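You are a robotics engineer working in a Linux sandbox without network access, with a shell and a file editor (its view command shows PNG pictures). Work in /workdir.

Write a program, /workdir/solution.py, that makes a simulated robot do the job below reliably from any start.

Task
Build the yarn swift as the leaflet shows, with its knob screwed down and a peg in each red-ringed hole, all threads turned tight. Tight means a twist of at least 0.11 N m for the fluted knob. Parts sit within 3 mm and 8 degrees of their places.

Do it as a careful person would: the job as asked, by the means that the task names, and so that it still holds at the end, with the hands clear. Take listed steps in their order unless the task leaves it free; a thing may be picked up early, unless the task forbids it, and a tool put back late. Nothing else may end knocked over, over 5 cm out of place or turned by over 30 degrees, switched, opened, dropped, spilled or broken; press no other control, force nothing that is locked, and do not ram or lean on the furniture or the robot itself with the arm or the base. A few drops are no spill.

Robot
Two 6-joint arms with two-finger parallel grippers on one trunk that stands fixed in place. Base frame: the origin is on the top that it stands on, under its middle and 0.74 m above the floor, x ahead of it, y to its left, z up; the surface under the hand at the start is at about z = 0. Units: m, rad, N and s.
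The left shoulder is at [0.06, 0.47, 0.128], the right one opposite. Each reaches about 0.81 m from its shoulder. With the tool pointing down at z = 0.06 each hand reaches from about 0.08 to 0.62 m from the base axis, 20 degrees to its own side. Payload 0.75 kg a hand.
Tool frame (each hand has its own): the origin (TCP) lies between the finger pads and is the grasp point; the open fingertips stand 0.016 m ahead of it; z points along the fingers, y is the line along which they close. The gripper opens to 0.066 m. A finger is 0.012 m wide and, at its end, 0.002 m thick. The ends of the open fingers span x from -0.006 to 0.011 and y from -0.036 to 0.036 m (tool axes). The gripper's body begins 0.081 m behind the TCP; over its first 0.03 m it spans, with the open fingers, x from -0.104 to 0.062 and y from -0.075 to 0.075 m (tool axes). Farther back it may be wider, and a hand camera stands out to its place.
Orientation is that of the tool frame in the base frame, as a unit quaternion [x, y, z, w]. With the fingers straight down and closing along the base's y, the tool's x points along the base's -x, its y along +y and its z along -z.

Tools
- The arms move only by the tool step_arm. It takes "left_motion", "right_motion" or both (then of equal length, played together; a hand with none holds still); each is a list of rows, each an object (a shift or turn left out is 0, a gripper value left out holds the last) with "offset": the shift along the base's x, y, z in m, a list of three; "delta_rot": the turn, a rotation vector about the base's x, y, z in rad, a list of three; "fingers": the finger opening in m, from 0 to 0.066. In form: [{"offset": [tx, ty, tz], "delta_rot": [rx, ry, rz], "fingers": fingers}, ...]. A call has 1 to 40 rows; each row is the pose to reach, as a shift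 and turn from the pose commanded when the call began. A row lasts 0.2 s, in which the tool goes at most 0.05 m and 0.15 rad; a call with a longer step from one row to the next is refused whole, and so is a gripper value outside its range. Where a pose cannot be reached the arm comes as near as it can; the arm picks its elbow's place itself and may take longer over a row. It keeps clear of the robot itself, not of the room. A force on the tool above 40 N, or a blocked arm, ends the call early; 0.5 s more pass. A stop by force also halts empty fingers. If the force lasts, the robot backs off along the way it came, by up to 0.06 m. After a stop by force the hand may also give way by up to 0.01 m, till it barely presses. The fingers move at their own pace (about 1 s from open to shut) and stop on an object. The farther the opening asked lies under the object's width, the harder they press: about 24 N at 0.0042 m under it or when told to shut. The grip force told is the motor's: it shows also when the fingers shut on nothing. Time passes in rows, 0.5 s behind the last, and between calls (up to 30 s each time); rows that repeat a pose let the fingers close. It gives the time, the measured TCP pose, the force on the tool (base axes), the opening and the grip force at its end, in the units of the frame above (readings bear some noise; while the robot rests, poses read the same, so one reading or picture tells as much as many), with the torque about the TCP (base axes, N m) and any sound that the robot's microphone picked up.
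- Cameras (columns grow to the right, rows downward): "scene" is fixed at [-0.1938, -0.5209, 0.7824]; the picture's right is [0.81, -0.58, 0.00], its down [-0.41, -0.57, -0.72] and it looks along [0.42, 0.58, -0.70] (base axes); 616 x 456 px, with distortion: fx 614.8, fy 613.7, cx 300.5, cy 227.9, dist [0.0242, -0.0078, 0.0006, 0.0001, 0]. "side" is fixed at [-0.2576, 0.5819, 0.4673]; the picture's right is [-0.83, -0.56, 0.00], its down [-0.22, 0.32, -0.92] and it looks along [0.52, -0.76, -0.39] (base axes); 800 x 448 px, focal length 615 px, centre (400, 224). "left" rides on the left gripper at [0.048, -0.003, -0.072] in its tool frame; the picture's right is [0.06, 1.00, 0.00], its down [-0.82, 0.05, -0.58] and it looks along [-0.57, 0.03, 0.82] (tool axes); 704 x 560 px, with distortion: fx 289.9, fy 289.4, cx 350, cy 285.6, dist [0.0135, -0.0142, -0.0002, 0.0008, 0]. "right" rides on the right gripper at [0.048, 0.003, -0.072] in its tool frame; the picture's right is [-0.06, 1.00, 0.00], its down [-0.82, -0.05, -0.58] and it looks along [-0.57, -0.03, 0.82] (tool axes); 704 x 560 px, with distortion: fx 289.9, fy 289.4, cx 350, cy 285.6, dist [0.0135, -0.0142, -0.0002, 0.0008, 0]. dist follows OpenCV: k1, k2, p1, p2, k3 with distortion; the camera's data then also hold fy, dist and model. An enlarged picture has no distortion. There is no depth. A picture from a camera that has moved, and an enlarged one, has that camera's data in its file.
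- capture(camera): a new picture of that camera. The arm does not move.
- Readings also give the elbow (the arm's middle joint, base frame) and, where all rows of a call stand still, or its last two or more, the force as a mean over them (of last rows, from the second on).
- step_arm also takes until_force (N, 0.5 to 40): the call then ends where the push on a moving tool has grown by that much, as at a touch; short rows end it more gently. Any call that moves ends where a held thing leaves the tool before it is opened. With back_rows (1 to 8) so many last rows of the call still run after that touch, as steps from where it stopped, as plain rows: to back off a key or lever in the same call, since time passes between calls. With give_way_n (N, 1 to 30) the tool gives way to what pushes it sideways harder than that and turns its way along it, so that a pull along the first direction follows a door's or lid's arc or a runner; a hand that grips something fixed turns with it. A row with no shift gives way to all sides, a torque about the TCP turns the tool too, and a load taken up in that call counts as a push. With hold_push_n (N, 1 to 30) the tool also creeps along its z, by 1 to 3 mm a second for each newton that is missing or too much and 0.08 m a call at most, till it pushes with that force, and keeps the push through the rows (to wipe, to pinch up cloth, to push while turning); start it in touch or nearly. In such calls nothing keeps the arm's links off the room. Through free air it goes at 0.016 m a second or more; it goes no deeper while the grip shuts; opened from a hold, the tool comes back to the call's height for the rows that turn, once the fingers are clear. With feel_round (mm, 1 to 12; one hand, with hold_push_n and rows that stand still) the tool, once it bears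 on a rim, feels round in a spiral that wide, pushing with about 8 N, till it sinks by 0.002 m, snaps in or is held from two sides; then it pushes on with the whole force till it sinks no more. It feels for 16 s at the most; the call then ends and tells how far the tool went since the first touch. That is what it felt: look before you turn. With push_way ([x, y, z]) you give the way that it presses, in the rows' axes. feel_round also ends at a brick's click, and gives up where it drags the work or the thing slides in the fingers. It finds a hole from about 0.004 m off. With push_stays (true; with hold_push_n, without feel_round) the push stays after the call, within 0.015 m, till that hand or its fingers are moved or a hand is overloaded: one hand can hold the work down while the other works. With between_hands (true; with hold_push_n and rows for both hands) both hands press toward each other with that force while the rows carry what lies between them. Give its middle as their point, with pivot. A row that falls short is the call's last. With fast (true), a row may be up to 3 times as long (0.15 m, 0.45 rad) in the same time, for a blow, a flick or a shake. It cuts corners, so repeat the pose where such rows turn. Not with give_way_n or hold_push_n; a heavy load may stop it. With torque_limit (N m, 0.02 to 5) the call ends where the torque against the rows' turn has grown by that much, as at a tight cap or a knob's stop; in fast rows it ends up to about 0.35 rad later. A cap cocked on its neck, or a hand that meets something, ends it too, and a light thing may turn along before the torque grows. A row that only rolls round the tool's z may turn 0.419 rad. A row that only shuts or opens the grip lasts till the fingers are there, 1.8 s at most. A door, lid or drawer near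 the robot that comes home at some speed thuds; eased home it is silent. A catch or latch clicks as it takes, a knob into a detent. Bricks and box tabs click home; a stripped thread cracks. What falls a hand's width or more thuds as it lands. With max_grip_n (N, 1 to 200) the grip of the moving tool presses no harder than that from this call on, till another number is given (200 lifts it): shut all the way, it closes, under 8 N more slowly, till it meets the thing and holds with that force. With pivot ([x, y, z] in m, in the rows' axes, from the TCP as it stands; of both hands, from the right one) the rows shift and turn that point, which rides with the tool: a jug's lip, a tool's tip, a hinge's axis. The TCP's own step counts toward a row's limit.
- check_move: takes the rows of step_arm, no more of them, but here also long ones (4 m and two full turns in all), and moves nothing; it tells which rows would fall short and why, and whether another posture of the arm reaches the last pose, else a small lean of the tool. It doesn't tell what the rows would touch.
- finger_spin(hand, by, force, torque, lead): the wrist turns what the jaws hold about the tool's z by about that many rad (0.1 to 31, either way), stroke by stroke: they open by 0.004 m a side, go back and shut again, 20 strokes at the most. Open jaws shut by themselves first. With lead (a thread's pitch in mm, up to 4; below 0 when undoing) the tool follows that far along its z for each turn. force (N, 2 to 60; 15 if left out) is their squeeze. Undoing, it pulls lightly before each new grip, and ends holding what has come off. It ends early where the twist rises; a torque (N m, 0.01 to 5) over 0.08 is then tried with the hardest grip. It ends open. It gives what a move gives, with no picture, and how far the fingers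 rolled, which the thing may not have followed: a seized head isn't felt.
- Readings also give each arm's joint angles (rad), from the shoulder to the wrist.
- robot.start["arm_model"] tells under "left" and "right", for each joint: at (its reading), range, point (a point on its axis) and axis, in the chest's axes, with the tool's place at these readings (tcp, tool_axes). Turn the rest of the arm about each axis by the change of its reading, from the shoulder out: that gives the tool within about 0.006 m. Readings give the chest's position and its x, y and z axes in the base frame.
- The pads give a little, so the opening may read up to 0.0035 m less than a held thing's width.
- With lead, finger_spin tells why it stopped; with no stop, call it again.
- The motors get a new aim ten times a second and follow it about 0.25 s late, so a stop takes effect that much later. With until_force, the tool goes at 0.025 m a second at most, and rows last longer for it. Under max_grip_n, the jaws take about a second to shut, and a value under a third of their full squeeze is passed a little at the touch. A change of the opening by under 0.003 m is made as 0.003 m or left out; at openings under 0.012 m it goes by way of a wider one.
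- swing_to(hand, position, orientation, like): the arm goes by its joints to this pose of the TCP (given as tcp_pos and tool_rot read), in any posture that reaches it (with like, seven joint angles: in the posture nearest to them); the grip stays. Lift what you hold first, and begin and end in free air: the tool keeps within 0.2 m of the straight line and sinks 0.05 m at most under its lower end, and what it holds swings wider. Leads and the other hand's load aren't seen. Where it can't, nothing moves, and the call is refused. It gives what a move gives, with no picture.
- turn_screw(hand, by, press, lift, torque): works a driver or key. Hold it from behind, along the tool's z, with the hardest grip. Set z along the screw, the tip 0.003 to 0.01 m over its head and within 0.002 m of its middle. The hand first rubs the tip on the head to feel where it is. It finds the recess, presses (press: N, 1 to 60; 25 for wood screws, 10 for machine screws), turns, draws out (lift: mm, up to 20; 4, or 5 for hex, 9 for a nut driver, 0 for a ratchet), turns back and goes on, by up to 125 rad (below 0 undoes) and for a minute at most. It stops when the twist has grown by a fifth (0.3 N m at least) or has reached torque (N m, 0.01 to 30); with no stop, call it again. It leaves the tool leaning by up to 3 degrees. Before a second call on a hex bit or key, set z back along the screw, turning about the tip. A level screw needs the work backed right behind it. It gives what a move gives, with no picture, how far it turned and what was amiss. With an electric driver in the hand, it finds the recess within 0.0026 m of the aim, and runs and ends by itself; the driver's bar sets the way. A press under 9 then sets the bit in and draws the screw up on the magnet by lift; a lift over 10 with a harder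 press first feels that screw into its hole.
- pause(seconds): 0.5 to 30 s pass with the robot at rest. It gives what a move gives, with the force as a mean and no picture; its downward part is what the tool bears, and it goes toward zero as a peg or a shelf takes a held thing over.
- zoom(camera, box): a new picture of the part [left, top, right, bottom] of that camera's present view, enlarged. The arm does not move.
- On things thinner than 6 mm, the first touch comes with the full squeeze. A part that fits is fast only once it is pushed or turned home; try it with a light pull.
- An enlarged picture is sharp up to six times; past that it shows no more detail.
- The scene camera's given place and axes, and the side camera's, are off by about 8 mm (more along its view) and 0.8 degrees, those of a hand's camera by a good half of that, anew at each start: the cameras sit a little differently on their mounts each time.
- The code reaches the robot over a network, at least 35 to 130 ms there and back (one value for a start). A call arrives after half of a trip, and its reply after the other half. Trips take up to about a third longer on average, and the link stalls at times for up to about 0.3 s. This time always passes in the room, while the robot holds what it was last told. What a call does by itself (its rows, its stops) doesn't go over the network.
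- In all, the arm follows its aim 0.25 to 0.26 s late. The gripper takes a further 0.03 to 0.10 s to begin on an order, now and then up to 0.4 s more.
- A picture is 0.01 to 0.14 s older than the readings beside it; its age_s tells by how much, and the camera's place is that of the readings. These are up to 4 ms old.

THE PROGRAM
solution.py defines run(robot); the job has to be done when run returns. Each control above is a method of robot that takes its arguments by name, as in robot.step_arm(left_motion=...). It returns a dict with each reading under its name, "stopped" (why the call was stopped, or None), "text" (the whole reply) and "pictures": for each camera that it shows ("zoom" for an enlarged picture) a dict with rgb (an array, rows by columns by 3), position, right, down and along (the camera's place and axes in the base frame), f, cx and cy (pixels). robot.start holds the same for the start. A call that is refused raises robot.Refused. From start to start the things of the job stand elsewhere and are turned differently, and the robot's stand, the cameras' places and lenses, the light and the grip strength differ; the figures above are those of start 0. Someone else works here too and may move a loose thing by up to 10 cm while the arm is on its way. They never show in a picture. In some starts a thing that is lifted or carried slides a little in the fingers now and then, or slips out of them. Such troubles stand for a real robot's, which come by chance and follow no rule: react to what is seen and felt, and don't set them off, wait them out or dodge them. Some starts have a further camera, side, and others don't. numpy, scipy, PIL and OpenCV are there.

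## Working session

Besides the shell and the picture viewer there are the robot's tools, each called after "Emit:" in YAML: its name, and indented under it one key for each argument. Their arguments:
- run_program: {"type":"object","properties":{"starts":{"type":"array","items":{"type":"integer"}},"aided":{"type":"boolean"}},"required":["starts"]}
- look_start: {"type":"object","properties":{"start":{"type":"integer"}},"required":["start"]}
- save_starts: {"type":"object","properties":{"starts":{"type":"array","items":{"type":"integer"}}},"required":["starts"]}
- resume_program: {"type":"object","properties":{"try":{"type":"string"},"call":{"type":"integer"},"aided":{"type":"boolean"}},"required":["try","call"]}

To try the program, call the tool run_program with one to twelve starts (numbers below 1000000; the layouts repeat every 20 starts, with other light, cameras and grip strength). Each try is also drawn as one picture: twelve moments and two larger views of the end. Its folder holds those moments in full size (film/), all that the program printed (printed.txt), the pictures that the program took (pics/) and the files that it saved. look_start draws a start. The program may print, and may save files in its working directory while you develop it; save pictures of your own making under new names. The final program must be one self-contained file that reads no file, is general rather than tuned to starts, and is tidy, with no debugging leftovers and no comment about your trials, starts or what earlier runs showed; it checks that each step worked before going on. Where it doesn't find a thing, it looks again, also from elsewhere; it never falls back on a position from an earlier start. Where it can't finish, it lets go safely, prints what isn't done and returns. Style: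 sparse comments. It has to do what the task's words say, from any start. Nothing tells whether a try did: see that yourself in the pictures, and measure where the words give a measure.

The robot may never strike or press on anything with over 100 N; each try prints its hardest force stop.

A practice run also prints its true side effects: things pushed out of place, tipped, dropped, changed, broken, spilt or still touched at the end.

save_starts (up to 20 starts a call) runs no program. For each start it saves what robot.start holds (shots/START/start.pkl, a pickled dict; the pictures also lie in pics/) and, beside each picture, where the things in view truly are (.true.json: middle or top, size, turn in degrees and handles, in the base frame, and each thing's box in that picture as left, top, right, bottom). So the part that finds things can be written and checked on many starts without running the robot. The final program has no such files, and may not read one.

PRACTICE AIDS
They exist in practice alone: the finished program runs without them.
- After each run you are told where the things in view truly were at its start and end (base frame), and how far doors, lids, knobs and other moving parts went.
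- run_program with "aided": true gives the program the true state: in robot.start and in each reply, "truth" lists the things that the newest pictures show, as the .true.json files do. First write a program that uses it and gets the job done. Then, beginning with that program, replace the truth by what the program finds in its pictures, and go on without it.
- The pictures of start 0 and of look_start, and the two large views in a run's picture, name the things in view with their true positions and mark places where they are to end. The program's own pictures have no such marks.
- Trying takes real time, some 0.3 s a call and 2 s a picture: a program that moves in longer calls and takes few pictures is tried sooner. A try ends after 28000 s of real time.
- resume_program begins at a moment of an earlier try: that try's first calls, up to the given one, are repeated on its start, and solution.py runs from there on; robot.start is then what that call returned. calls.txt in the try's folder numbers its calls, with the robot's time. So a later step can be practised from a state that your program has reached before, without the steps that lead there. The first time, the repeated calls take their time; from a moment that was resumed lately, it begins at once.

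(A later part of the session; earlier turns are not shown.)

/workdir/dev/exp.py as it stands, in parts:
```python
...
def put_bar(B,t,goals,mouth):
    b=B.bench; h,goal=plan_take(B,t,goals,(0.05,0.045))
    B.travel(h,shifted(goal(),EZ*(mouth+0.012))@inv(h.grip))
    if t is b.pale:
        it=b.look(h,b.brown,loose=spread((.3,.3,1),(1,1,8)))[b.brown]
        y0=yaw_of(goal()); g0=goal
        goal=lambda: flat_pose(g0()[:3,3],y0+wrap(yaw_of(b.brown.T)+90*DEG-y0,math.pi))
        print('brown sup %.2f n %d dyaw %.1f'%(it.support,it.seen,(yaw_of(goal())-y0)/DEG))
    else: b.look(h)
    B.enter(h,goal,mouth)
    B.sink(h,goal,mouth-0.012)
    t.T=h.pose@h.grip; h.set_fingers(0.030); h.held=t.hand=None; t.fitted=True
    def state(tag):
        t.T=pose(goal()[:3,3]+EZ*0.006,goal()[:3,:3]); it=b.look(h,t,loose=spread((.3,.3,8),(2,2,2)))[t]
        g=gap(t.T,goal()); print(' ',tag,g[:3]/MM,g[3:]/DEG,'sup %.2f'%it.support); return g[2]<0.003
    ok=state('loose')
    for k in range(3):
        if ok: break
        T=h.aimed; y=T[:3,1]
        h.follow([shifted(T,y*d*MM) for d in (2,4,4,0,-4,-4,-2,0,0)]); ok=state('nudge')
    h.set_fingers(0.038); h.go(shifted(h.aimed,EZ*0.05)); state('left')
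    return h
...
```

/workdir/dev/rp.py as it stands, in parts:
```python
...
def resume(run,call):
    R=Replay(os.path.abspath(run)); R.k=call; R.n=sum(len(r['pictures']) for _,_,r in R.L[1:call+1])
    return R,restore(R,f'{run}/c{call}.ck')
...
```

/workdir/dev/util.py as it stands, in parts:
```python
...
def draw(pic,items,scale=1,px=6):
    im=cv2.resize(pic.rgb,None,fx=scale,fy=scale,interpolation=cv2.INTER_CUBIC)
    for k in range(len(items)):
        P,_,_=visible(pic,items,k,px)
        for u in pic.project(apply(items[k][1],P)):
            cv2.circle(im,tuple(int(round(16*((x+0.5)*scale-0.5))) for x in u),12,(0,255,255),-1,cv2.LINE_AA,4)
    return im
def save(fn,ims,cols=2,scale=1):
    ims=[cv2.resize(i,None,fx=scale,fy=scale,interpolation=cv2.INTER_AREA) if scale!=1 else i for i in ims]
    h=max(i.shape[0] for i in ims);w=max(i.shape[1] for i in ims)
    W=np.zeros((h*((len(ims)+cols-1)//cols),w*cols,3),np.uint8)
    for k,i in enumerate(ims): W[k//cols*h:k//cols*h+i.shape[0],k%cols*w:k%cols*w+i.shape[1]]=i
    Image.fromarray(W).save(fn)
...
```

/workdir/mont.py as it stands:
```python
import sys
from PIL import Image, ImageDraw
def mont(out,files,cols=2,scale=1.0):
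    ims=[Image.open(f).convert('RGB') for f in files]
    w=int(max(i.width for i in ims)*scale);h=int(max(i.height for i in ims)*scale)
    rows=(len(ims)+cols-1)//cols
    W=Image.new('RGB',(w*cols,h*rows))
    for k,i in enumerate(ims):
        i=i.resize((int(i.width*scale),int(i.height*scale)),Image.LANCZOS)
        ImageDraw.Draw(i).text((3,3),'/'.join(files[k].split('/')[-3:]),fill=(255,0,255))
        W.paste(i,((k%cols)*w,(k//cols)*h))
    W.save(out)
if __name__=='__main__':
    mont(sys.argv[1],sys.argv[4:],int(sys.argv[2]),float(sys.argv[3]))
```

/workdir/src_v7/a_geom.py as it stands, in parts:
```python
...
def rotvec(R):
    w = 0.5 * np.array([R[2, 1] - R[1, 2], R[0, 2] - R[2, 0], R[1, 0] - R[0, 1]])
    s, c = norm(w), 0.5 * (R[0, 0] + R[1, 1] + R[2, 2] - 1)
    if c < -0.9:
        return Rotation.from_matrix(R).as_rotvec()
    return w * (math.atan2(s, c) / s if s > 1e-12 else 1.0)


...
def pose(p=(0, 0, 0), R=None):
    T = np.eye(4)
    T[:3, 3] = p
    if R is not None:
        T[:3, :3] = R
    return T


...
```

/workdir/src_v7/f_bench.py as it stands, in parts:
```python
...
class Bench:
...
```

Emit:
run_program:
  starts: [202,203,204,205,206,207,208,209,210,211,212,216]

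```text
start 202: the program ran to its end; ended at 496 s after 224 calls; force stops 0; side effects: none; picture: runs/042_start202/film.png
truly, at the start (base frame, m): swift base middle [0.35, 0.0, 0.044], turned -90.0 degrees; thick bearing washer middle [0.345, 0.183, 0.013], turned -17.0 degrees; brown swift arm middle [0.235, 0.0, 0.017], turned -90.0 degrees; pale swift arm middle [0.475, 0.0, 0.017], turned -90.0 degrees; skein peg middle [0.395, -0.23, 0.063], turned -90.0 degrees; skein peg middle [0.395, 0.23, 0.063], turned -90.0 degrees; skein peg middle [0.305, -0.23, 0.063], turned -90.0 degrees; skein peg middle [0.305, 0.23, 0.063], turned -90.0 degrees; fluted knob middle [0.39, -0.108, 0.02], turned -112.0 degrees; green felt board middle [0.36, 0.0, 0.013], turned -90.0 degrees; swift leaflet middle [0.63, 0.0, 0.133], turned -90.0 degrees
truly, at the end (base frame, m): swift base middle [0.34, 0.012, 0.044], turned -90.0 degrees; thick bearing washer middle [0.341, 0.012, 0.047], turned 114.0 degrees; brown swift arm middle [0.34, 0.012, 0.059], turned -102.0 degrees; pale swift arm middle [0.34, 0.012, 0.059], turned -11.0 degrees; skein peg middle [0.395, -0.23, 0.063], turned -90.0 degrees; skein peg middle [0.395, 0.23, 0.063], turned -90.0 degrees; skein peg middle [0.305, -0.23, 0.063], turned -90.0 degrees; skein peg middle [0.305, 0.23, 0.063], turned -90.0 degrees; fluted knob middle [0.34, 0.012, 0.086], turned -157.0 degrees
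washer l c6 t20 @14: ![stopped in row 5 (left hand): the held thing left the tool; the commanded pose is now the measured one L7] {was l0.84 [344, 183, 9]} {bro l0.67 [233, 0, 9]}
washer l c6 t20 @32: 34 31 25 25 r-0 r4 ![the washer has not gone home L20]
washer r c5 t10 @63: <slid [-1, 0, 4] [0, 1, 0] L23> 35 31 25 9 4 0 r-0 r-0
brown r c4 t10 @97: 25 19 17 r0 r0
pale l c2 t20 @123: ![stopped in row 6 (left hand): the held thing left the tool; the commanded pose is now the measured one L45] {pal l0.42 [473, 1, 9]} {pal F0.37 [476, 6, 6]} {pal F0.54 [473, 5, 11]}
pale l c2 t20 @143: 19 16 12 8 r-1 r-1
knob r c6 t0 @173: grip [1.6 0. ] 0 <slid [0, 0, -3] [0, 0, 0] L65> 13 <slid [-1, 0, 2] [0, 11, 0] L66> 9 <slid [-2, 0, -6] [0, -24, -1] L70> ![the knob has not caught the thread L70] ![the knob cannot be put in place as it is held L70] ![the knob cannot be put in place as it is held L70] ![the knob cannot be put in place as it is held L70] ![the knob cannot be put in place as it is held L70] ![the knob cannot be put in place as it is held L70] 168 ![Not done: knob on the thread L71] ![Not done: knob turned tight L71] ![Not done: a peg in a red-ringed hole L71] ![Not done: a peg in a red-ringed hole L71] ![Not done: a peg in a red-ringed hole L71] ![Not done: a peg in a red-ringed hole L71]
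left: 6 calls 225

start 203: the program ran to its end; ended at 853 s after 433 calls; force stops 0; side effects: none; picture: runs/042_start203/film.png
truly, at the start (base frame, m): swift base middle [0.342, 0.068, 0.044], turned -90.0 degrees; thick bearing washer middle [0.372, 0.255, 0.013], turned -96.0 degrees; brown swift arm middle [0.184, -0.056, 0.017], turned -79.0 degrees; pale swift arm middle [0.467, 0.069, 0.017], turned -90.0 degrees; skein peg middle [0.387, -0.162, 0.063], turned -90.0 degrees; skein peg middle [0.386, 0.298, 0.063], turned -90.0 degrees; skein peg middle [0.297, -0.162, 0.063], turned -90.0 degrees; skein peg middle [0.296, 0.298, 0.063], turned -90.0 degrees; fluted knob middle [0.379, -0.112, 0.02], turned 172.0 degrees; green felt board middle [0.352, 0.068, 0.013], turned -90.0 degrees; swift leaflet middle [0.63, 0.05, 0.133], turned -90.0 degrees
truly, at the end (base frame, m): swift base middle [0.341, 0.07, 0.044], turned -91.0 degrees; thick bearing washer middle [0.34, 0.07, 0.047], turned 64.0 degrees; brown swift arm middle [0.341, 0.069, 0.059], turned -108.0 degrees; pale swift arm middle [0.341, 0.069, 0.059], turned -20.0 degrees; skein peg middle [0.302, -0.05, 0.105], turned -75.0 degrees; skein peg middle [0.224, 0.111, 0.107], turned -116.0 degrees; skein peg middle [0.46, 0.026, 0.103], turned -88.0 degrees; skein peg middle [0.38, 0.188, 0.105], turned -90.0 degrees; fluted knob middle [0.341, 0.07, 0.079], turned 155.0 degrees
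{pal F0.38 [482, 71, 9]}
washer l c6 t10 @19: 32 25 8 3 1 r0 r0
brown l c4 t0 @47: 25 21 15 r-0 r-0
pale l c2 t0 @76: 18 15 11 9 r-0 r-0
knob r c3 t20 @104: 15 2 0
knob l c4 t0 @126: grip [1.  0.2] 0 9 k8.5 k7.4 k6.5 k5.7 k4.5 k3.3 k2.4 k1.1 ~8 ~10 ~11 ~15 ~17 ~17 ~14 ~19 ~19 ~19 ~15 ~18 ~22
peg r c3 t40 @244: 13 10 5 1 r0 r0
peg l c0 t0 @276: 13 13 13 13 14 14 14 13 13 13 11 6 1 r0 r1
peg l c0 t0 @378: 10 5 0 r-0 r1
peg r c0 t0 @402: 10 4 1 r-0 r-1 inspect 
left: 0 calls 434

start 204: the program ran to its end; ended at 806 s after 397 calls; force stops 0; side effects: none; picture: runs/042_start204/film.png
truly, at the start (base frame, m): swift base middle [0.325, 0.074, 0.044], turned -88.0 degrees; thick bearing washer middle [0.254, 0.188, 0.013], turned 165.0 degrees; brown swift arm middle [0.236, -0.251, 0.008], turned 175.0 degrees; pale swift arm middle [0.242, -0.056, 0.017], turned -3.0 degrees; skein peg middle [0.292, -0.171, 0.063], turned -90.0 degrees; skein peg middle [0.291, 0.289, 0.063], turned -90.0 degrees; skein peg middle [0.202, -0.171, 0.063], turned -90.0 degrees; skein peg middle [0.201, 0.289, 0.063], turned -90.0 degrees; fluted knob middle [0.244, -0.132, 0.02], turned 98.0 degrees; green felt board middle [0.257, 0.059, 0.013], turned -90.0 degrees; swift leaflet middle [0.53, 0.05, 0.133], turned -90.0 degrees
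truly, at the end (base frame, m): swift base middle [0.29, 0.075, 0.044], turned -81.0 degrees; thick bearing washer middle [0.29, 0.076, 0.047], turned 149.0 degrees; brown swift arm middle [0.289, 0.075, 0.059], turned -148.0 degrees; pale swift arm middle [0.289, 0.076, 0.059], turned -57.0 degrees; skein peg middle [0.184, 0.008, 0.105], turned -59.0 degrees; skein peg middle [0.221, 0.18, 0.105], turned -106.0 degrees; skein peg middle [0.359, -0.029, 0.105], turned -89.0 degrees; skein peg middle [0.395, 0.142, 0.105], turned -91.0 degrees; fluted knob middle [0.29, 0.075, 0.079], turned 67.0 degrees
{kno F0.39 [283, 275, 9]} draw [-40.   0.   0.]
washer l c4 t0 @33: 34 32 22 7 2 r-0 r-1
brown r c4 t0 @62: 15 2 -1
brown r c14 t20 @83: <slid [3, 0, 4] [0, 5, 0] L31> 27 25 19 16 r-0 r-0 TURN-15
pale l c3 t10 @125: 17 13 7 r-1 r-1
knob r c2 t20 @154: 15 3 -0
knob l c3 t0 @175: grip [-0.  -0.2] 1 9 k8.0 k7.0 k6.1 k4.9 k3.9 k3.0 k1.9 ~26 ~38
peg r c0 t10 @266: 11 6 4 1 r1 r-3
peg r c0 t0 @297: 10 5 0 r-0 r-1
peg l c0 t0 @320: 15 14 12 7 3 1 r1 r1
peg l c0 t0 @365: 13 10 2 2 r-1 r1 inspect 
left: 0 calls 398

start 205: the program ran to its end; ended at 719 s after 342 calls; force stops 0; side effects: none; picture: runs/042_start205/film.png
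truly, at the start (base frame, m): swift base middle [0.35, 0.05, 0.044], turned -90.0 degrees; thick bearing washer middle [0.394, 0.221, 0.013], turned 37.0 degrees; brown swift arm middle [0.248, 0.244, 0.017], turned -89.0 degrees; pale swift arm middle [0.475, 0.05, 0.017], turned -90.0 degrees; skein peg middle [0.395, -0.18, 0.063], turned -90.0 degrees; skein peg middle [0.395, 0.28, 0.063], turned -90.0 degrees; skein peg middle [0.305, -0.18, 0.063], turned -90.0 degrees; skein peg middle [0.305, 0.28, 0.063], turned -90.0 degrees; fluted knob middle [0.378, -0.118, 0.02], turned -70.0 degrees; green felt board middle [0.36, 0.05, 0.013], turned -90.0 degrees; swift leaflet middle [0.63, 0.05, 0.133], turned -90.0 degrees
truly, at the end (base frame, m): swift base middle [0.349, 0.05, 0.044], turned -90.0 degrees; thick bearing washer middle [0.349, 0.051, 0.047], turned -141.0 degrees; brown swift arm middle [0.35, 0.051, 0.059], turned -106.0 degrees; pale swift arm middle [0.35, 0.051, 0.059], turned -17.0 degrees; skein peg middle [0.316, -0.07, 0.105], turned -61.0 degrees; skein peg middle [0.384, 0.171, 0.105], turned -105.0 degrees; skein peg middle [0.231, 0.087, 0.107], turned -60.0 degrees; skein peg middle [0.47, 0.013, 0.103], turned -106.0 degrees; fluted knob middle [0.349, 0.05, 0.079], turned -160.0 degrees
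washer l c5 t10 @14: 33 21 8 3 1 r-0 r-1
brown l c3 t0 @45: 26 24 19 17 r-0 r-1
pale l c2 t10 @74: 17 12 8 r-1 r0
knob r c2 t0 @98: 14 3 -0
knob l c5 t0 @120: grip [0.3 0.2] 1 11 9 k8.3 k7.5 k6.0 k4.8 k3.7 k2.7 k1.6 ~18 ~18 ~18 ~17 ~19 ~18 ~20 ~36
peg l c2 t30 @222: 13 10 5 1 r-0 r0
peg r c1 t20 @251: 12 10 4 3 r-1 r1
peg r c0 t0 @284: 12 11 7 1 r-1 r-0
peg l c0 t0 @312: 10 4 1 r-0 r1 inspect 
left: 0 calls 343

start 206: the program ran to its end; ended at 728 s after 373 calls; force stops 0; side effects: none; picture: runs/042_start206/film.png
truly, at the start (base frame, m): swift base middle [0.3, 0.05, 0.044], turned -90.0 degrees; thick bearing washer middle [0.349, 0.221, 0.013], turned 142.0 degrees; brown swift arm middle [0.144, 0.007, 0.017], turned -70.0 degrees; pale swift arm middle [0.425, 0.05, 0.017], turned -90.0 degrees; skein peg middle [0.345, -0.18, 0.063], turned -90.0 degrees; skein peg middle [0.345, 0.28, 0.063], turned -90.0 degrees; skein peg middle [0.255, -0.18, 0.063], turned -90.0 degrees; skein peg middle [0.255, 0.28, 0.063], turned -90.0 degrees; fluted knob middle [0.374, -0.079, 0.02], turned 12.0 degrees; green felt board middle [0.31, 0.05, 0.013], turned -90.0 degrees; swift leaflet middle [0.581, 0.047, 0.133], turned -90.0 degrees
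truly, at the end (base frame, m): swift base middle [0.299, 0.051, 0.044], turned -91.0 degrees; thick bearing washer middle [0.299, 0.052, 0.047], turned 22.0 degrees; brown swift arm middle [0.299, 0.052, 0.059], turned -90.0 degrees; pale swift arm middle [0.299, 0.052, 0.059], turned 0.0 degrees; skein peg middle [0.174, 0.051, 0.105], turned -57.0 degrees; skein peg middle [0.424, 0.051, 0.105], turned -101.0 degrees; skein peg middle [0.299, -0.073, 0.105], turned -89.0 degrees; skein peg middle [0.299, 0.177, 0.105], turned -91.0 degrees; fluted knob middle [0.299, 0.051, 0.079], turned 55.0 degrees
washer l c5 t10 @15: 34 31 20 7 3 0 r-0 r-1
brown l c3 t0 @47: 26 21 17 r0 r-0
pale l c1 t10 @74: 16 12 8 r8 r-1 r-1
knob r c1 t0 @101: 15 3 -0
knob l c4 t0 @121: <slid [-4, 0, 0] [0, -1, 0] L49> grip [-3.2  0.2] 1 11 9 k8.3 k7.5 k6.3 k5.2 k4.2 k3.4 k2.4 ~11 ~20 ~18 ~14 ~22
peg l c1 t20 @219: 10 4 1 r-0 r0
peg r c0 t10 @244: 10 6 1 r1 r1
peg l c0 t0 @269: 13 13 13 13 14 13 13 14 11 7 1 r0 r0
peg r c0 t0 @339: 12 7 3 1 r-0 r0 inspect 
left: 0 calls 374

start 207: the program ran to its end; ended at 872 s after 419 calls; force stops 0; side effects: none; picture: runs/042_start207/film.png
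truly, at the start (base frame, m): swift base middle [0.35, 0.05, 0.044], turned -90.0 degrees; thick bearing washer middle [0.368, 0.216, 0.013], turned -143.0 degrees; brown swift arm middle [0.219, -0.117, 0.017], turned 89.0 degrees; pale swift arm middle [0.474, -0.093, 0.017], turned -95.0 degrees; skein peg middle [0.395, -0.18, 0.063], turned -90.0 degrees; skein peg middle [0.395, 0.28, 0.063], turned -90.0 degrees; skein peg middle [0.305, -0.18, 0.063], turned -90.0 degrees; skein peg middle [0.305, 0.28, 0.063], turned -90.0 degrees; fluted knob middle [0.407, -0.075, 0.02], turned 100.0 degrees; green felt board middle [0.36, 0.05, 0.013], turned -90.0 degrees; swift leaflet middle [0.63, 0.05, 0.133], turned -90.0 degrees; blue felt board middle [0.45, -0.216, -0.151], turned -90.0 degrees
truly, at the end (base frame, m): swift base middle [0.347, 0.053, 0.044], turned -93.0 degrees; thick bearing washer middle [0.347, 0.053, 0.047], turned -107.0 degrees; brown swift arm middle [0.347, 0.053, 0.059], turned 90.0 degrees; pale swift arm middle [0.347, 0.053, 0.059], turned -178.0 degrees; skein peg middle [0.222, 0.049, 0.105], turned -60.0 degrees; skein peg middle [0.472, 0.057, 0.105], turned -104.0 degrees; skein peg middle [0.348, -0.072, 0.105], turned -75.0 degrees; skein peg middle [0.347, 0.178, 0.105], turned -89.0 degrees; fluted knob middle [0.347, 0.053, 0.079], turned -80.0 degrees
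washer l c4 t0 @15: 32 25 8 4 1 r-0 r-0
brown l c9 t10 @45: 25 20 17 r0 r0
pale r c3 t10 @73: 19 16 10 8 r-1 r-0 TURN-15
knob r c1 t0 @116: 14 3 -0
knob l c5 t0 @138: grip [-0.3  0.2] 1 9 k7.9 k6.9 k5.6 k4.6 k3.7 k2.7 k1.5 ~8 ~12 ~16 ~13 ~13 ~15 ~12 ~14 ~16 ~17 ~18 ~19 ~44
peg l c1 t20 @250: 13 10 8 0 r-0 r0
peg r c1 t10 @285: 14 14 11 6 2 1 r1 r1
peg l c0 t0 @331: 13 13 12 9 4 0 r-0 r1
peg r c0 t0 @383: 11 8 3 -0 r0 r-0 inspect 
left: 0 calls 420

start 208: the program ran to its end; ended at 782 s after 388 calls; force stops 0; side effects: none; picture: runs/042_start208/film.png
truly, at the start (base frame, m): swift base middle [0.246, 0.028, 0.044], turned 104.0 degrees; thick bearing washer middle [0.248, 0.26, 0.013], turned -105.0 degrees; brown swift arm middle [0.135, 0.05, 0.017], turned -90.0 degrees; pale swift arm middle [0.375, 0.05, 0.017], turned -90.0 degrees; skein peg middle [0.295, -0.18, 0.063], turned -90.0 degrees; skein peg middle [0.295, 0.28, 0.063], turned -90.0 degrees; skein peg middle [0.205, -0.18, 0.063], turned -90.0 degrees; skein peg middle [0.205, 0.28, 0.063], turned -90.0 degrees; fluted knob middle [0.25, -0.1, 0.02], turned -90.0 degrees; swift leaflet middle [0.53, 0.05, 0.133], turned -90.0 degrees; green felt board middle [0.26, 0.05, 0.013], turned -90.0 degrees
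truly, at the end (base frame, m): swift base middle [0.246, 0.028, 0.044], turned 104.0 degrees; thick bearing washer middle [0.247, 0.028, 0.047], turned 14.0 degrees; brown swift arm middle [0.246, 0.028, 0.059], turned -118.0 degrees; pale swift arm middle [0.246, 0.029, 0.059], turned -28.0 degrees; skein peg middle [0.187, -0.082, 0.105], turned -61.0 degrees; skein peg middle [0.136, 0.087, 0.103], turned -136.0 degrees; skein peg middle [0.356, -0.03, 0.107], turned -91.0 degrees; skein peg middle [0.306, 0.138, 0.105], turned -91.0 degrees; fluted knob middle [0.246, 0.028, 0.079], turned 133.0 degrees
washer l c7 t0 @21: 33 22 9 4 1 r0 r0
brown l c7 t0 @52: 27 25 21 17 r0 r-0
pale l c2 t0 @80: 19 16 12 9 r-0 r0 TURN-15
knob r c7 t0 @125: grip [-1.4 -0.2] 0 12 13 10 9 k8.7 k7.8 k6.7 k6.0 k4.8 k3.8 k2.8 k1.9 ~8 ~8 ~15 ~10 ~11 ~10 ~9 ~21
peg r c0 t10 @261: 9 5 1 r-2 r-2
peg l c0 t0 @286: 14 9 6 1 r1 r-0
peg r c0 t0 @325: 12 10 5 0 r-0 r-1
peg l c0 t0 @352: 13 9 5 -0 r-0 r1 inspect 
left: 0 calls 389

start 209: the program ran to its end; ended at 754 s after 360 calls; force stops 0; side effects: none; picture: runs/042_start209/film.png
truly, at the start (base frame, m): swift base middle [0.35, 0.05, 0.044], turned -90.0 degrees; thick bearing washer middle [0.41, 0.155, 0.013], turned -175.0 degrees; brown swift arm middle [0.204, -0.019, 0.017], turned 93.0 degrees; pale swift arm middle [0.475, 0.05, 0.017], turned -90.0 degrees; skein peg middle [0.395, -0.18, 0.063], turned -90.0 degrees; skein peg middle [0.395, 0.28, 0.063], turned -90.0 degrees; skein peg middle [0.305, -0.18, 0.063], turned -90.0 degrees; skein peg middle [0.305, 0.28, 0.063], turned -90.0 degrees; fluted knob middle [0.414, -0.079, 0.02], turned 161.0 degrees; green felt board middle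 [0.36, 0.05, 0.013], turned -90.0 degrees; swift leaflet middle [0.635, 0.058, 0.133], turned -90.0 degrees
truly, at the end (base frame, m): swift base middle [0.348, 0.051, 0.044], turned -92.0 degrees; thick bearing washer middle [0.349, 0.052, 0.047], turned -79.0 degrees; brown swift arm middle [0.348, 0.051, 0.059], turned 87.0 degrees; pale swift arm middle [0.348, 0.051, 0.059], turned -2.0 degrees; skein peg middle [0.342, -0.074, 0.105], turned -62.0 degrees; skein peg middle [0.472, 0.046, 0.107], turned -103.0 degrees; skein peg middle [0.222, 0.056, 0.103], turned -61.0 degrees; skein peg middle [0.354, 0.176, 0.105], turned -90.0 degrees; fluted knob middle [0.348, 0.051, 0.079], turned -109.0 degrees
washer l c4 t0 @14: 34 21 10 5 1 r0 r0
brown l c3 t0 @43: 27 25 20 17 r0 r-0
pale l c2 t10 @72: 18 13 9 r-0 r-0
knob r c1 t0 @99: 16 5 0
knob l c5 t0 @122: grip [1. 0.] 1 9 k8.1 k7.1 k6.2 k5.2 k4.1 k2.9 k2.0 ~22 ~19 ~16 ~20 ~18 ~57
peg l c1 t20 @221: 11 6 3 0 r-0 r1
peg r c1 t20 @247: 13 13 14 13 11 4 1 r1 r1
peg l c0 t0 @298: 11 6 1 r0 r1
peg r c0 t0 @323: 11 6 1 r0 r0 inspect 
left: 0 calls 361

start 210: the program ran to its end; ended at 702 s after 349 calls; force stops 0; side effects: none; picture: runs/042_start210/film.png
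truly, at the start (base frame, m): swift base middle [0.3, -0.05, 0.044], turned -90.0 degrees; thick bearing washer middle [0.351, 0.05, 0.013], turned 85.0 degrees; brown swift arm middle [0.132, -0.043, 0.014], turned -84.0 degrees; pale swift arm middle [0.425, -0.05, 0.017], turned -90.0 degrees; skein peg middle [0.345, -0.28, 0.063], turned -90.0 degrees; skein peg middle [0.345, 0.18, 0.063], turned -90.0 degrees; skein peg middle [0.255, -0.28, 0.063], turned -90.0 degrees; skein peg middle [0.255, 0.18, 0.063], turned -90.0 degrees; fluted knob middle [0.316, -0.172, 0.02], turned -80.0 degrees; green felt board middle [0.31, -0.05, 0.013], turned -90.0 degrees; swift leaflet middle [0.58, -0.05, 0.133], turned -90.0 degrees
truly, at the end (base frame, m): swift base middle [0.301, -0.05, 0.044], turned -90.0 degrees; thick bearing washer middle [0.301, -0.05, 0.047], turned 142.0 degrees; brown swift arm middle [0.301, -0.05, 0.059], turned -106.0 degrees; pale swift arm middle [0.301, -0.05, 0.059], turned 163.0 degrees; skein peg middle [0.266, -0.17, 0.105], turned -61.0 degrees; skein peg middle [0.181, -0.013, 0.105], turned -135.0 degrees; skein peg middle [0.421, -0.086, 0.105], turned -91.0 degrees; skein peg middle [0.336, 0.071, 0.105], turned -92.0 degrees; fluted knob middle [0.301, -0.05, 0.079], turned -9.0 degrees
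{bro F0.60 [129, -32, 3]} {kno F0.40 [406, 65, 24]}
washer l c5 t10 @17: 34 33 25 25 r0 r0
brown r c5 t0 @49: 27 22 18 17 r-0 r0
pale r c2 t10 @79: 18 16 11 8 r-1 r-1
knob r c5 t0 @109: grip [2.6 0. ] 0 12 9 k8.3 k7.6 k6.3 k5.6 k4.7 k3.7 k2.5 ~16 ~14 ~17 ~20 ~19 ~18 ~25
peg r c0 t10 @228: 12 10 4 2 0 r0 r1
peg l c0 t0 @260: 10 5 1 r0 r-0
peg r c0 t0 @290: 11 7 1 r-0 r-0
peg l c0 t0 @315: 9 5 1 r0 r1 inspect 
left: 0 calls 350

start 211: the program ran to its end; ended at 731 s after 357 calls; force stops 0; side effects: none; picture: runs/042_start211/film.png
truly, at the start (base frame, m): swift base middle [0.35, -0.05, 0.044], turned -90.0 degrees; thick bearing washer middle [0.409, 0.063, 0.013], turned 101.0 degrees; brown swift arm middle [0.249, 0.259, 0.015], turned 94.0 degrees; pale swift arm middle [0.475, -0.05, 0.017], turned -90.0 degrees; skein peg middle [0.395, -0.28, 0.063], turned -90.0 degrees; skein peg middle [0.395, 0.18, 0.063], turned -90.0 degrees; skein peg middle [0.305, -0.28, 0.063], turned -90.0 degrees; skein peg middle [0.305, 0.18, 0.063], turned -90.0 degrees; fluted knob middle [0.468, -0.263, 0.02], turned -67.0 degrees; green felt board middle [0.36, -0.05, 0.013], turned -90.0 degrees; swift leaflet middle [0.632, -0.066, 0.133], turned -90.0 degrees
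truly, at the end (base frame, m): swift base middle [0.35, -0.05, 0.044], turned -90.0 degrees; brown swift arm middle [0.35, -0.05, 0.059], turned 105.0 degrees; pale swift arm middle [0.35, -0.05, 0.059], turned -166.0 degrees; skein peg middle [0.384, -0.171, 0.105], turned -76.0 degrees; skein peg middle [0.471, -0.02, 0.105], turned -90.0 degrees; skein peg middle [0.317, 0.07, 0.105], turned -104.0 degrees; fluted knob middle [0.35, -0.05, 0.079], turned -20.0 degrees
{bro F0.45 [245, 267, 9]} {pal F0.53 [473, -52, 5]} {kno F0.50 [463, -258, 9]}
washer l c5 t20 @19: 33 22 9 5 1 r-0 r-0
brown l c4 t10 @51: 26 24 20 17 r0 r0
pale r c1 t10 @83: 18 15 10 8 r-1 r-1
knob r c3 t0 @115: grip [-0.1  0. ] 1 9 k8.1 k7.6 k6.3 k5.7 k4.5 k3.5 k2.3 ~14 ~12 ~20 ~20 ~25
peg r c1 t30 @212: 11 9 -0 r0 r0
peg l c1 t20 @241: 13 13 13 13 13 10 4 3 r0 r1
peg l c0 t0 @296: 11 5 1 r-0 r-0
peg r c0 t0 @324: 11 5 0 r-0 r-0 inspect 
left: 0 calls 358

start 212: the program ran to its end; ended at 830 s after 406 calls; force stops 0; side effects: none; picture: runs/042_start212/film.png
truly, at the start (base frame, m): swift base middle [0.367, 0.08, 0.044], turned 90.0 degrees; thick bearing washer middle [0.465, 0.276, 0.013], turned 17.0 degrees; brown swift arm middle [0.18, 0.181, 0.016], turned -69.0 degrees; pale swift arm middle [0.469, 0.052, 0.017], turned -89.0 degrees; skein peg middle [0.393, -0.179, 0.063], turned -89.0 degrees; skein peg middle [0.384, 0.281, 0.063], turned -89.0 degrees; skein peg middle [0.303, -0.181, 0.063], turned -89.0 degrees; skein peg middle [0.294, 0.279, 0.063], turned -89.0 degrees; fluted knob middle [0.411, -0.116, 0.02], turned 8.0 degrees; green felt board middle [0.354, 0.05, 0.013], turned -89.0 degrees; swift leaflet middle [0.63, 0.05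, 0.133], turned -90.0 degrees
truly, at the end (base frame, m): swift base middle [0.366, 0.08, 0.044], turned 89.0 degrees; thick bearing washer middle [0.365, 0.08, 0.047], turned 142.0 degrees; brown swift arm middle [0.366, 0.08, 0.059], turned -105.0 degrees; pale swift arm middle [0.366, 0.08, 0.059], turned -16.0 degrees; skein peg middle [0.332, -0.04, 0.105], turned -59.0 degrees; skein peg middle [0.485, 0.046, 0.105], turned -106.0 degrees; skein peg middle [0.245, 0.115, 0.105], turned -60.0 degrees; skein peg middle [0.399, 0.201, 0.105], turned -89.0 degrees; fluted knob middle [0.366, 0.08, 0.079], turned 53.0 degrees
{pal F0.52 [461, 34, 8]}
washer l c4 t0 @14: ![the washer is not where it was L6] {was l0.75 [414, 247, 9]}
washer l c6 t20 @22: 34 24 11 7 1 r0 r0
brown l c8 t0 @55: 26 20 16 r-0 r1
pale l c11 t20 @82: 15 13 8 r-1 r-1
knob r c2 t10 @109: 13 9 4 1 1
knob l c3 t0 @137: grip [0.6 0.3] 2 10 8 k8.3 k7.4 k6.6 k5.4 k5.1 k3.8 k2.9 ~18 ~20 ~19 ~16 ~20 ~19 ~20 ~20 ~33
peg l c1 t30 @249: 10 7 2 -0 r-0 r1
peg r c1 t30 @280: 14 13 11 8 <slid [2, 0, -1] [0, 2, 0] L86> 3 -0 r1 r0
peg r c0 t10 @323: 13 12 10 5 1 r0 r-1
peg l c0 t0 @358: 14 11 6 1 r-1 r2 inspect 
left: 0 calls 407

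start 216: the program ran to its end; ended at 722 s after 347 calls; force stops 0; side effects: none; picture: runs/042_start216/film.png
truly, at the start (base frame, m): swift base middle [0.361, -0.042, 0.044], turned -74.0 degrees; thick bearing washer middle [0.285, 0.082, 0.013], turned -122.0 degrees; brown swift arm middle [0.133, -0.104, 0.016], turned -73.0 degrees; pale swift arm middle [0.4, 0.269, 0.017], turned 91.0 degrees; skein peg middle [0.344, -0.178, 0.063], turned -89.0 degrees; skein peg middle [0.336, 0.282, 0.063], turned -89.0 degrees; skein peg middle [0.254, -0.179, 0.063], turned -89.0 degrees; skein peg middle [0.246, 0.281, 0.063], turned -89.0 degrees; fluted knob middle [0.421, -0.168, 0.02], turned -57.0 degrees; green felt board middle [0.305, 0.052, 0.013], turned -89.0 degrees; swift leaflet middle [0.58, 0.05, 0.133], turned -90.0 degrees; forked rest middle [0.515, -0.484, -0.134], turned -90.0 degrees; wing nut middle [0.386, -0.481, -0.147], turned -90.0 degrees; wing nut middle [0.444, -0.481, -0.147], turned -90.0 degrees; wing nut middle [0.328, -0.481, -0.147], turned -90.0 degrees
truly, at the end (base frame, m): swift base middle [0.347, -0.024, 0.044], turned -67.0 degrees; thick bearing washer middle [0.346, -0.024, 0.047], turned -174.0 degrees; brown swift arm middle [0.347, -0.024, 0.059], turned -135.0 degrees; pale swift arm middle [0.347, -0.024, 0.059], turned -44.0 degrees; skein peg middle [0.437, -0.112, 0.103], turned -85.0 degrees; skein peg middle [0.258, 0.063, 0.107], turned -120.0 degrees; skein peg middle [0.258, -0.113, 0.105], turned -134.0 degrees; skein peg middle [0.435, 0.065, 0.105], turned -90.0 degrees; fluted knob middle [0.347, -0.024, 0.079], turned -98.0 degrees; wing nut middle [0.27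, -0.481, -0.147], turned -90.0 degrees; wing nut middle [0.328, -0.481, -0.147], turned -90.0 degrees; wing nut middle [0.386, -0.481, -0.147], turned -90.0 degrees; wing nut middle [0.444, -0.481, -0.147], turned -90.0 degrees; forked rest middle [0.515, -0.484, -0.134], turned -90.0 degrees
{pal F0.52 [404, 288, 9]} draw [-20.  20.   0.]
washer l c5 t20 @27: 34 31 18 7 2 r0 r0
brown r c4 t0 @64: 25 20 16 r-0 r0
pale l c2 t10 @91: 16 11 9 r-0 r-0
knob r c6 t0 @121: grip [-0.2 -0.1] 1 9 k8.1 k7.6 k6.6 k5.5 k4.7 k3.5 k2.3 ~18 ~18 ~20 ~16 ~20 ~18 ~34
peg l c1 t20 @215: 11 6 2 -0 r-0 r-0
peg r c0 t10 @245: 11 6 1 r0 r1
peg r c0 t0 @276: 12 10 4 1 r-1 r-1
peg l c0 t0 @303: 13 13 11 6 0 r0 r0 inspect 
left: 0 calls 348
```

```bash
cd /workdir/runs/042_start202; sed -n '60,75p' looks.txt; python /workdir/mont.py /tmp/m.png 4 0.55 look06[2-9].jpg look07[01].jpg; sed -n '175,230p' calls.txt | tr '\n' ';'; ls *.ck
```

```text
look60 @177 r d=1.3mm 0.3deg boa:0.91/94 bas:0.81/83 bro:0.84/161 pal:0.59/61 *kno:0.51/98
look61 @179 r d=0.4mm 0.1deg boa:1.00/85 bas:0.84/98 bro:0.84/104 pal:0.78/23 *kno:0.67/116
look62 @184 r d=0.3mm 0.1deg boa:1.00/67 bas:0.84/102 bro:0.99/76 *^kno:0.53/147
look63 @186 r d=1.1mm 0.1deg boa:1.00/63 *bas:0.89/132 bro:0.94/262 pal:0.64/261 ^kno:0.65/146 peg:0.78/23
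look64 @194 r d=0.3mm 0.1deg boa:1.00/61 *bas:0.89/127 bro:0.93/271 pal:0.70/250 ^kno:0.68/146 peg:0.82/22
look65 @196 r d=0.3mm 0.1deg boa:1.00/57 bas:0.96/109 bro:0.92/260 pal:0.63/226 ^kno:0.52/144 peg:0.82/17
look66 @202 r d=0.2mm 0.2deg boa:1.00/58 *bas:0.94/118 bro:0.92/252 pal:0.65/235 ^kno:0.62/127 peg:0.81/16
look67 @206 r d=0.3mm 0.1deg boa:1.00/60 *bas:0.78/104 bro:0.85/225 pal:0.79/265 ^kno:0.65/127
look68 @208 r d=0.1mm 0.1deg boa:1.00/56 bas:0.83/101 bro:0.83/263 pal:0.82/236 ^kno:0.69/128
look69 @210 r d=1.4mm 0.3deg boa:0.82/134 *bas:0.90/141 bro:0.73/264 pal:0.98/163 ^kno:0.33/136 peg:0.83/25
look70 @210 r d=0.3mm 0.1deg boa:0.83/133 bas:0.90/141 bro:0.74/260 pal:0.97/161 *^kno:0.55/151 peg:0.83/25
look71 @220 r d=1.3mm 0.5deg boa:0.65/113 bas:0.00/94 bro:0.00/178 pal:0.06/280 ^kno:0.51/149 peg:0.31/54 peg:0.74/53
175 371.2 s swing_to;176 377.6 s step_arm;177 377.7 s capture;178 379.7 s step_arm;179 379.9 s capture;180 382.6 s step_arm;181 384.1 s step_arm;182 385.5 s step_arm;183 387.4 s step_arm;184 387.5 s capture;185 395.5 s step_arm;186 395.7 s capture;187 398.4 s step_arm;188 400.4 s step_arm;189 402.4 s step_arm;190 404.5 s step_arm;191 406.5 s step_arm;192 408.6 s step_arm;193 410.6 s step_arm;194 410.8 s capture;195 413.6 s step_arm;196 413.8 s capture;197 415.6 s step_arm;198 417.7 s step_arm;199 419.7 s step_arm;200 421.8 s step_arm;201 423.8 s step_arm;202 423.9 s capture;203 426.2 s step_arm;204 428.2 s step_arm;205 430.3 s step_arm;206 430.4 s capture;207 432.7 s step_arm;208 432.8 s capture;209 438.9 s step_arm;210 439.0 s capture;211 442.0 s pause;212 444.3 s step_arm;213 450.5 s pause;214 452.8 s step_arm;215 458.8 s pause;216 461.0 s step_arm;217 467.0 s pause;218 472.7 s pause;219 483.6 s step_arm;220 483.7 s capture;221 485.6 s step_arm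;222 487.9 s step_arm;223 495.0 s step_arm;224 495.9 s swing_to;c123.ck
c132.ck
c14.ck
c143.ck
c173.ck
c210.ck
c212.ck
c214.ck
c216.ck
c217.ck
c25.ck
c32.ck
c60.ck
c63.ck
c97.ck
```

View /tmp/m.png

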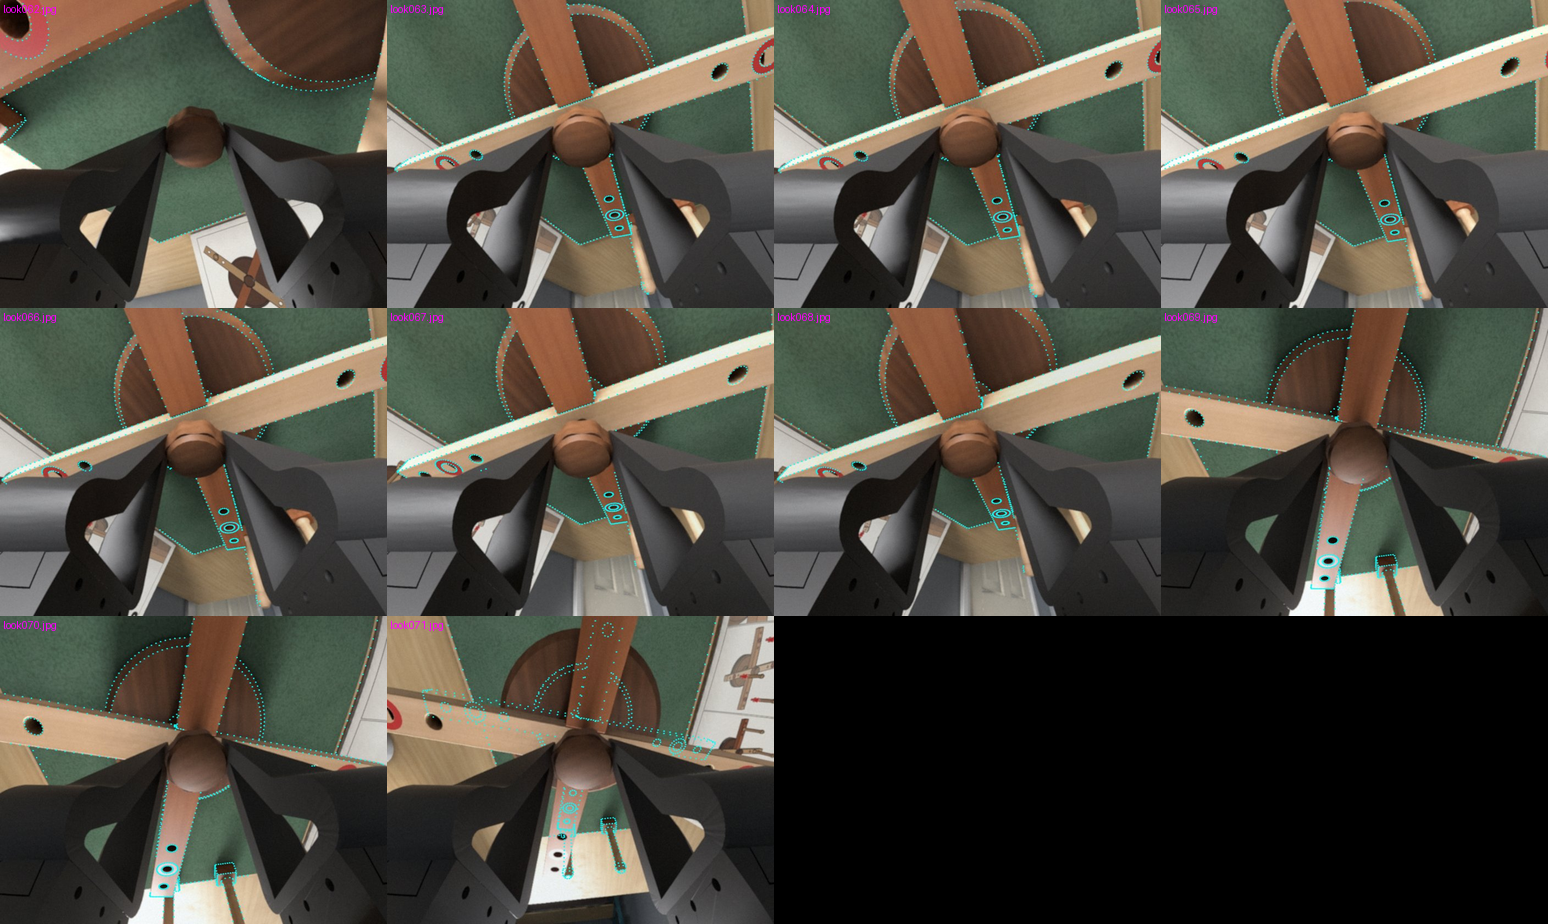

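```bash
cd /workdir; cat dev/util.py dev/rp.py dev/replay.py dev/logrobot.py 2>/dev/null | head -150; ls dev; ls runs/042_start202 | grep -v look
```

```text
import sys,json,pickle,glob,os; sys.path[:0]=['/workdir/src','/workdir/dev']
from d_fit import *
from PIL import Image
from scipy.optimize import least_squares
np.set_printoptions(precision=4,suppress=True,linewidth=200)
def load(fn):
    d=json.load(open(fn[:-4]+'.json')); d['rgb']=np.array(Image.open(fn).convert('RGB')); return Picture(d)
def visible(pic,items,k,px=6):
    sh,T=items[k]
    eye=apply(inv(T),pic.pose[:3,3])
    P,Tn,cv=sh.edges(eye,px*norm(eye)/pic.f[0])
    W=apply(T,P); uv=pic.project(W); ok=pic.inside(uv)
    for s2,T2 in items:
        I=inv(T2); ok[ok]&=~s2.hides(apply(I,W[ok]),apply(I,pic.pose[:3,3]))
    return P[ok],Tn[ok],cv[ok]
def draw(pic,items,scale=1,px=6):
    im=cv2.resize(pic.rgb,None,fx=scale,fy=scale,interpolation=cv2.INTER_CUBIC)
    for k in range(len(items)):
        P,_,_=visible(pic,items,k,px)
        for u in pic.project(apply(items[k][1],P)):
            cv2.circle(im,tuple(int(round(16*((x+0.5)*scale-0.5))) for x in u),12,(0,255,255),-1,cv2.LINE_AA,4)
    return im
def save(fn,ims,cols=2,scale=1):
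    ims=[cv2.resize(i,None,fx=scale,fy=scale,interpolation=cv2.INTER_AREA) if scale!=1 else i for i in ims]
    h=max(i.shape[0] for i in ims);w=max(i.shape[1] for i in ims)
    W=np.zeros((h*((len(ims)+cols-1)//cols),w*cols,3),np.uint8)
    for k,i in enumerate(ims): W[k//cols*h:k//cols*h+i.shape[0],k%cols*w:k%cols*w+i.shape[1]]=i
    Image.fromarray(W).save(fn)
def rd(r,h): return pose(r[h+'_tcp_pos'],Rotation.from_quat(r[h+'_tool_rot']).as_matrix())
def runpics(run):
    """[(log index, Picture, last readings)]"""
    L=pickle.load(open(run+'/log.pkl','rb'))
    fs=[f for f in sorted(glob.glob(run+'/pics/*.png'),key=lambda f:int(os.path.basename(f).split('_')[0])) if not os.path.basename(f).startswith('000')]
    out=[];last=L[0][2]
    for i,(name,k,r) in enumerate(L):
        if 'left_tcp_pos' in r: last=r
        if i and r['pictures']: out.append((i,fs[len(out)],k,last))
    return out
def mount(h):
    s=1 if h=='left' else -1
    u,_,vt=np.linalg.svd(np.array([[0.06*s,1,0],[-0.82,0.05*s,-0.58],[-0.57,0.03*s,0.82]]).T)
    return pose([0.048,-0.003*s,-0.072],u@vt)

def drawfit(fit,k=0,scale=1,px=6):
    pic=fit.pictures[k]
    im=cv2.resize(pic.rgb,None,fx=scale,fy=scale,interpolation=cv2.INTER_CUBIC)
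    uv,n,own,J=fit.samples(pic,px)
    for u in uv: cv2.circle(im,tuple(int(round(16*((x+0.5)*scale-0.5))) for x in u),12,(0,255,255),-1,cv2.LINE_AA,4)
    return im
def world0():
    it=[(BASE,flat_pose([0.25,0,0.009])),(WASHER,flat_pose([0.2471,0.1041,0.009])),(BROWN,flat_pose([0.135,0,0.009],-90*DEG)),
        (PALE,flat_pose([0.3602,-0.0423,0.009],93*DEG+0.0045)),(KNOB,flat_pose([0.2847,-0.1565,0.009])),(BOARD,flat_pose([0.26,0,0]))]
    return it+[(PEG,flat_pose(np.array([0.26,0,0])+h)) for h in HOLDERS]
MOUNT=pickle.load(open('/workdir/dev/mount.pkl','rb')) if os.path.exists('/workdir/dev/mount.pkl') else None
def truemount(start,h):
    d=pickle.load(open(f'/workdir/shots/{start}/start.pkl','rb')); pic=Picture(d['pictures'][h]); pic.pose=MOUNT[h]
    return Fit([pic],[Item(fingers_shape(d[h+'_gripper_width']),np.eye(4))],spread(4,0.35)).search().refine().camera
"""rp.py run ckcall step: replays one step from a checkpoint, printing each sink."""
import sys
from harness import *
from replay import Replay,End
def resume(run,call):
    R=Replay(os.path.abspath(run)); R.k=call; R.n=sum(len(r['pictures']) for _,_,r in R.L[1:call+1])
    return R,restore(R,f'{run}/c{call}.ck')
if __name__=='__main__':
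    run,call,step=sys.argv[1],int(sys.argv[2]),sys.argv[3]
    R,B=resume(run,call); b=B.bench
    def note(s,kind,*a):
        if kind=='sink':
            h=next(h for h in b.hands if h.held); m=a[0]/MM
            print(R.k,'miss',m,'in tool',h.pose[:3,:3].T@m*[1,1,0],'grip',h.grip[:3,3]/MM,rotvec(h.grip[:3,:3]@DOWN)/DEG,'tilt %.1f'%(tilt_of(h.held.T)/DEG),'base',b.base.T[:3,3]/MM,'yaw %.1f'%(yaw_of(b.brown.T)/DEG))
    Worker.note=note
    try: getattr(B,step)()
    except (End,Trouble) as e: print('end',e)
"""Replays a logged run against solution.py, as long as the calls are the same."""
import sys,os; sys.path[:0]=['/workdir','/workdir/src','/workdir/dev']
from util import *
class End(BaseException): pass
class Replay:
    class Refused(Exception): pass
    def __init__(s,run):
        s.L=pickle.load(open(run+'/log.pkl','rb')); s.k=0
        fs=sorted(glob.glob(run+'/pics/*.png'),key=lambda f:int(os.path.basename(f).split('_')[0]))
        s.files=[f for f in fs if not os.path.basename(f).startswith('000')]; s.n=0
        s.start=s.L[0][2]
        for c,p in s.start['pictures'].items(): p['rgb']=np.array(Image.open(f'{run}/pics/000_{c}.png').convert('RGB'))
    def __getattr__(s,name):
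        def f(**k):
            s.k+=1
            if s.k>=len(s.L) or s.L[s.k][0]!=name: raise End(f'call {s.k}: {name}')
            r=s.L[s.k][2]
            for c,p in r['pictures'].items(): p['rgb']=np.array(Image.open(s.files[s.n]).convert('RGB')); s.n+=1
            return r
        return f
def replay(run):
    run=os.path.abspath(run); import solution
    os.makedirs('/tmp/replay',exist_ok=True); os.chdir('/tmp/replay')
    try: solution.run(Replay(run))
    except End as e: print('replay ended',e)
if __name__=='__main__': replay(sys.argv[1])
import pickle,time
class Log:
    def __init__(s,robot):
        s.robot=robot; s.Refused=robot.Refused; s.start=robot.start; s.L=[]; s.add('start',{},robot.start)
    def add(s,name,k,r):
        d={a:b for a,b in r.items() if a!='pictures'}
        d['pictures']={c:{a:b for a,b in p.items() if a!='rgb'} for c,p in r['pictures'].items()}
        s.L.append((name,k,d))
    def __getattr__(s,name):
        def f(**k):
            r=getattr(s.robot,name)(**k); s.add(name,k,r); return r
        return f
    def save(s): pickle.dump(s.L,open('log.pkl','wb'))
__pycache__
ba.py
build.py
cams015.pkl
colours.py
det.py
ed.py
exp.py
fingerfit.py
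fp.py
fp2.py
fp3.py
harness.py
id1.py
id2.py
id3.pkl
id3.py
id4.py
logrobot.py
mount.pkl
plans.py
plot.py
rd.py
rect.py
replay.py
rp.py
second.py
shapefit.py
single_035.py
single_041.py
sk.py
slips.py
stub.py
t1.py
t10.py
t11.py
t12.py
t13.py
t14.py
t15.py
t16.py
t17.py
t18.py
t2.py
t3.py
t4.py
t5.py
t6.py
t7.py
t8.py
t9.py
t_finger.py
util.py
c123.ck
c132.ck
c14.ck
c143.ck
c173.ck
c210.ck
c212.ck
c214.ck
c216.ck
c217.ck
c25.ck
c32.ck
c60.ck
c63.ck
c97.ck
calls.txt
film
film.png
log.pkl
pics
printed.txt
solution.py
```

```bash
cd /workdir; cat > dev/held.py <<'EOF'
"""held.py run ckcall step: replays a step, drawing the held part's fit at each look."""
import sys
from rp import *
run,call,step=sys.argv[1],int(sys.argv[2]),sys.argv[3]
R,B=resume(run,call); b=B.bench; ims=[]
old=Bench.look
def look(s,hand,*a,**k):
    items=old(s,hand,*a,**k)
    if hand.held:
        pic=s.picture; keep=pic.pose; pic.pose=hand.pose@hand.mount
        im=draw(pic,[(hand.held.shape,hand.held.T)],3,3); pic.pose=keep
        raw=cv2.resize(pic.rgb,None,fx=3,fy=3,interpolation=cv2.INTER_CUBIC)
        box=np.s_[500:1040,860:1260]
        im=np.vstack([raw[box],im[box]]).copy(); cv2.putText(im,str(R.k),(5,20),0,0.7,(255,0,255),2); ims.append(im)
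        print(R.k,'grip',hand.grip[:3,3]/MM,rotvec(hand.grip[:3,:3]@DOWN)/DEG,'sup %.2f'%items[hand.held].support,'tool z %.1f'%(hand.pose[2,3]/MM),'off',(hand.held.T[:3,3]-b.base.T[:3,3])/MM,'w %.1f'%(hand.width/MM))
    return items
Bench.look=look
try: getattr(B,step)()
except (End,Trouble) as e: print('end',e)
save('/tmp/m.png',ims,len(ims),min(1,1900/400/len(ims)))
EOF
cd dev; python held.py ../runs/042_start202 173 fit_knob
```

```text
184 grip [ 1.7 -0.  19.3] [ 0.2 -0.3  0. ] sup 0.53 tool z 50.4 off [  40.  -108.3   21.9] w 34.4
186 grip [ 1.6  0.  19.7] [0.2 0.1 0. ] sup 0.65 tool z 107.4 off [-0.8 -0.9 78.5] w 34.4
194 grip [ 1.6  0.1 19.7] [ 0.   0.1 -0. ] sup 0.68 tool z 103.4 off [ 0.1  0.1 74.5] w 34.4
196 grip [ 1.8  0.1 17. ] [-0.2  0.3  0. ] sup 0.52 tool z 97.2 off [ 1.1  2.3 71. ] w 32.2
202 grip [ 1.   0.1 19.3] [-0.3 11.1 -0.1] sup 0.62 tool z 99.5 off [ 0.5  0.7 71.1] w 32.2
206 grip [ 1.5  0.2 18.8] [-0.5 11.4 -0.1] sup 0.65 tool z 102.5 off [-0.1 -0.5 74.7] w 32.2
208 grip [ 1.5  0.1 18.7] [-0.3 11.2 -0.1] sup 0.69 tool z 94.6 off [-0.3 -0.5 66.8] w 32.2
210 grip [ 1.5  0.1 18.7] [-0.3 11.2 -0.1] sup 0.33 tool z 90.1 off [ 1.5  3.7 62.8] w 32.5
210 grip [-0.9  0.4 13.1] [  0.2 -13.2  -0.8] sup 0.55 tool z 90.2 off [ 1.3  0.3 68.1] w 32.5
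end the knob has not caught the thread
```

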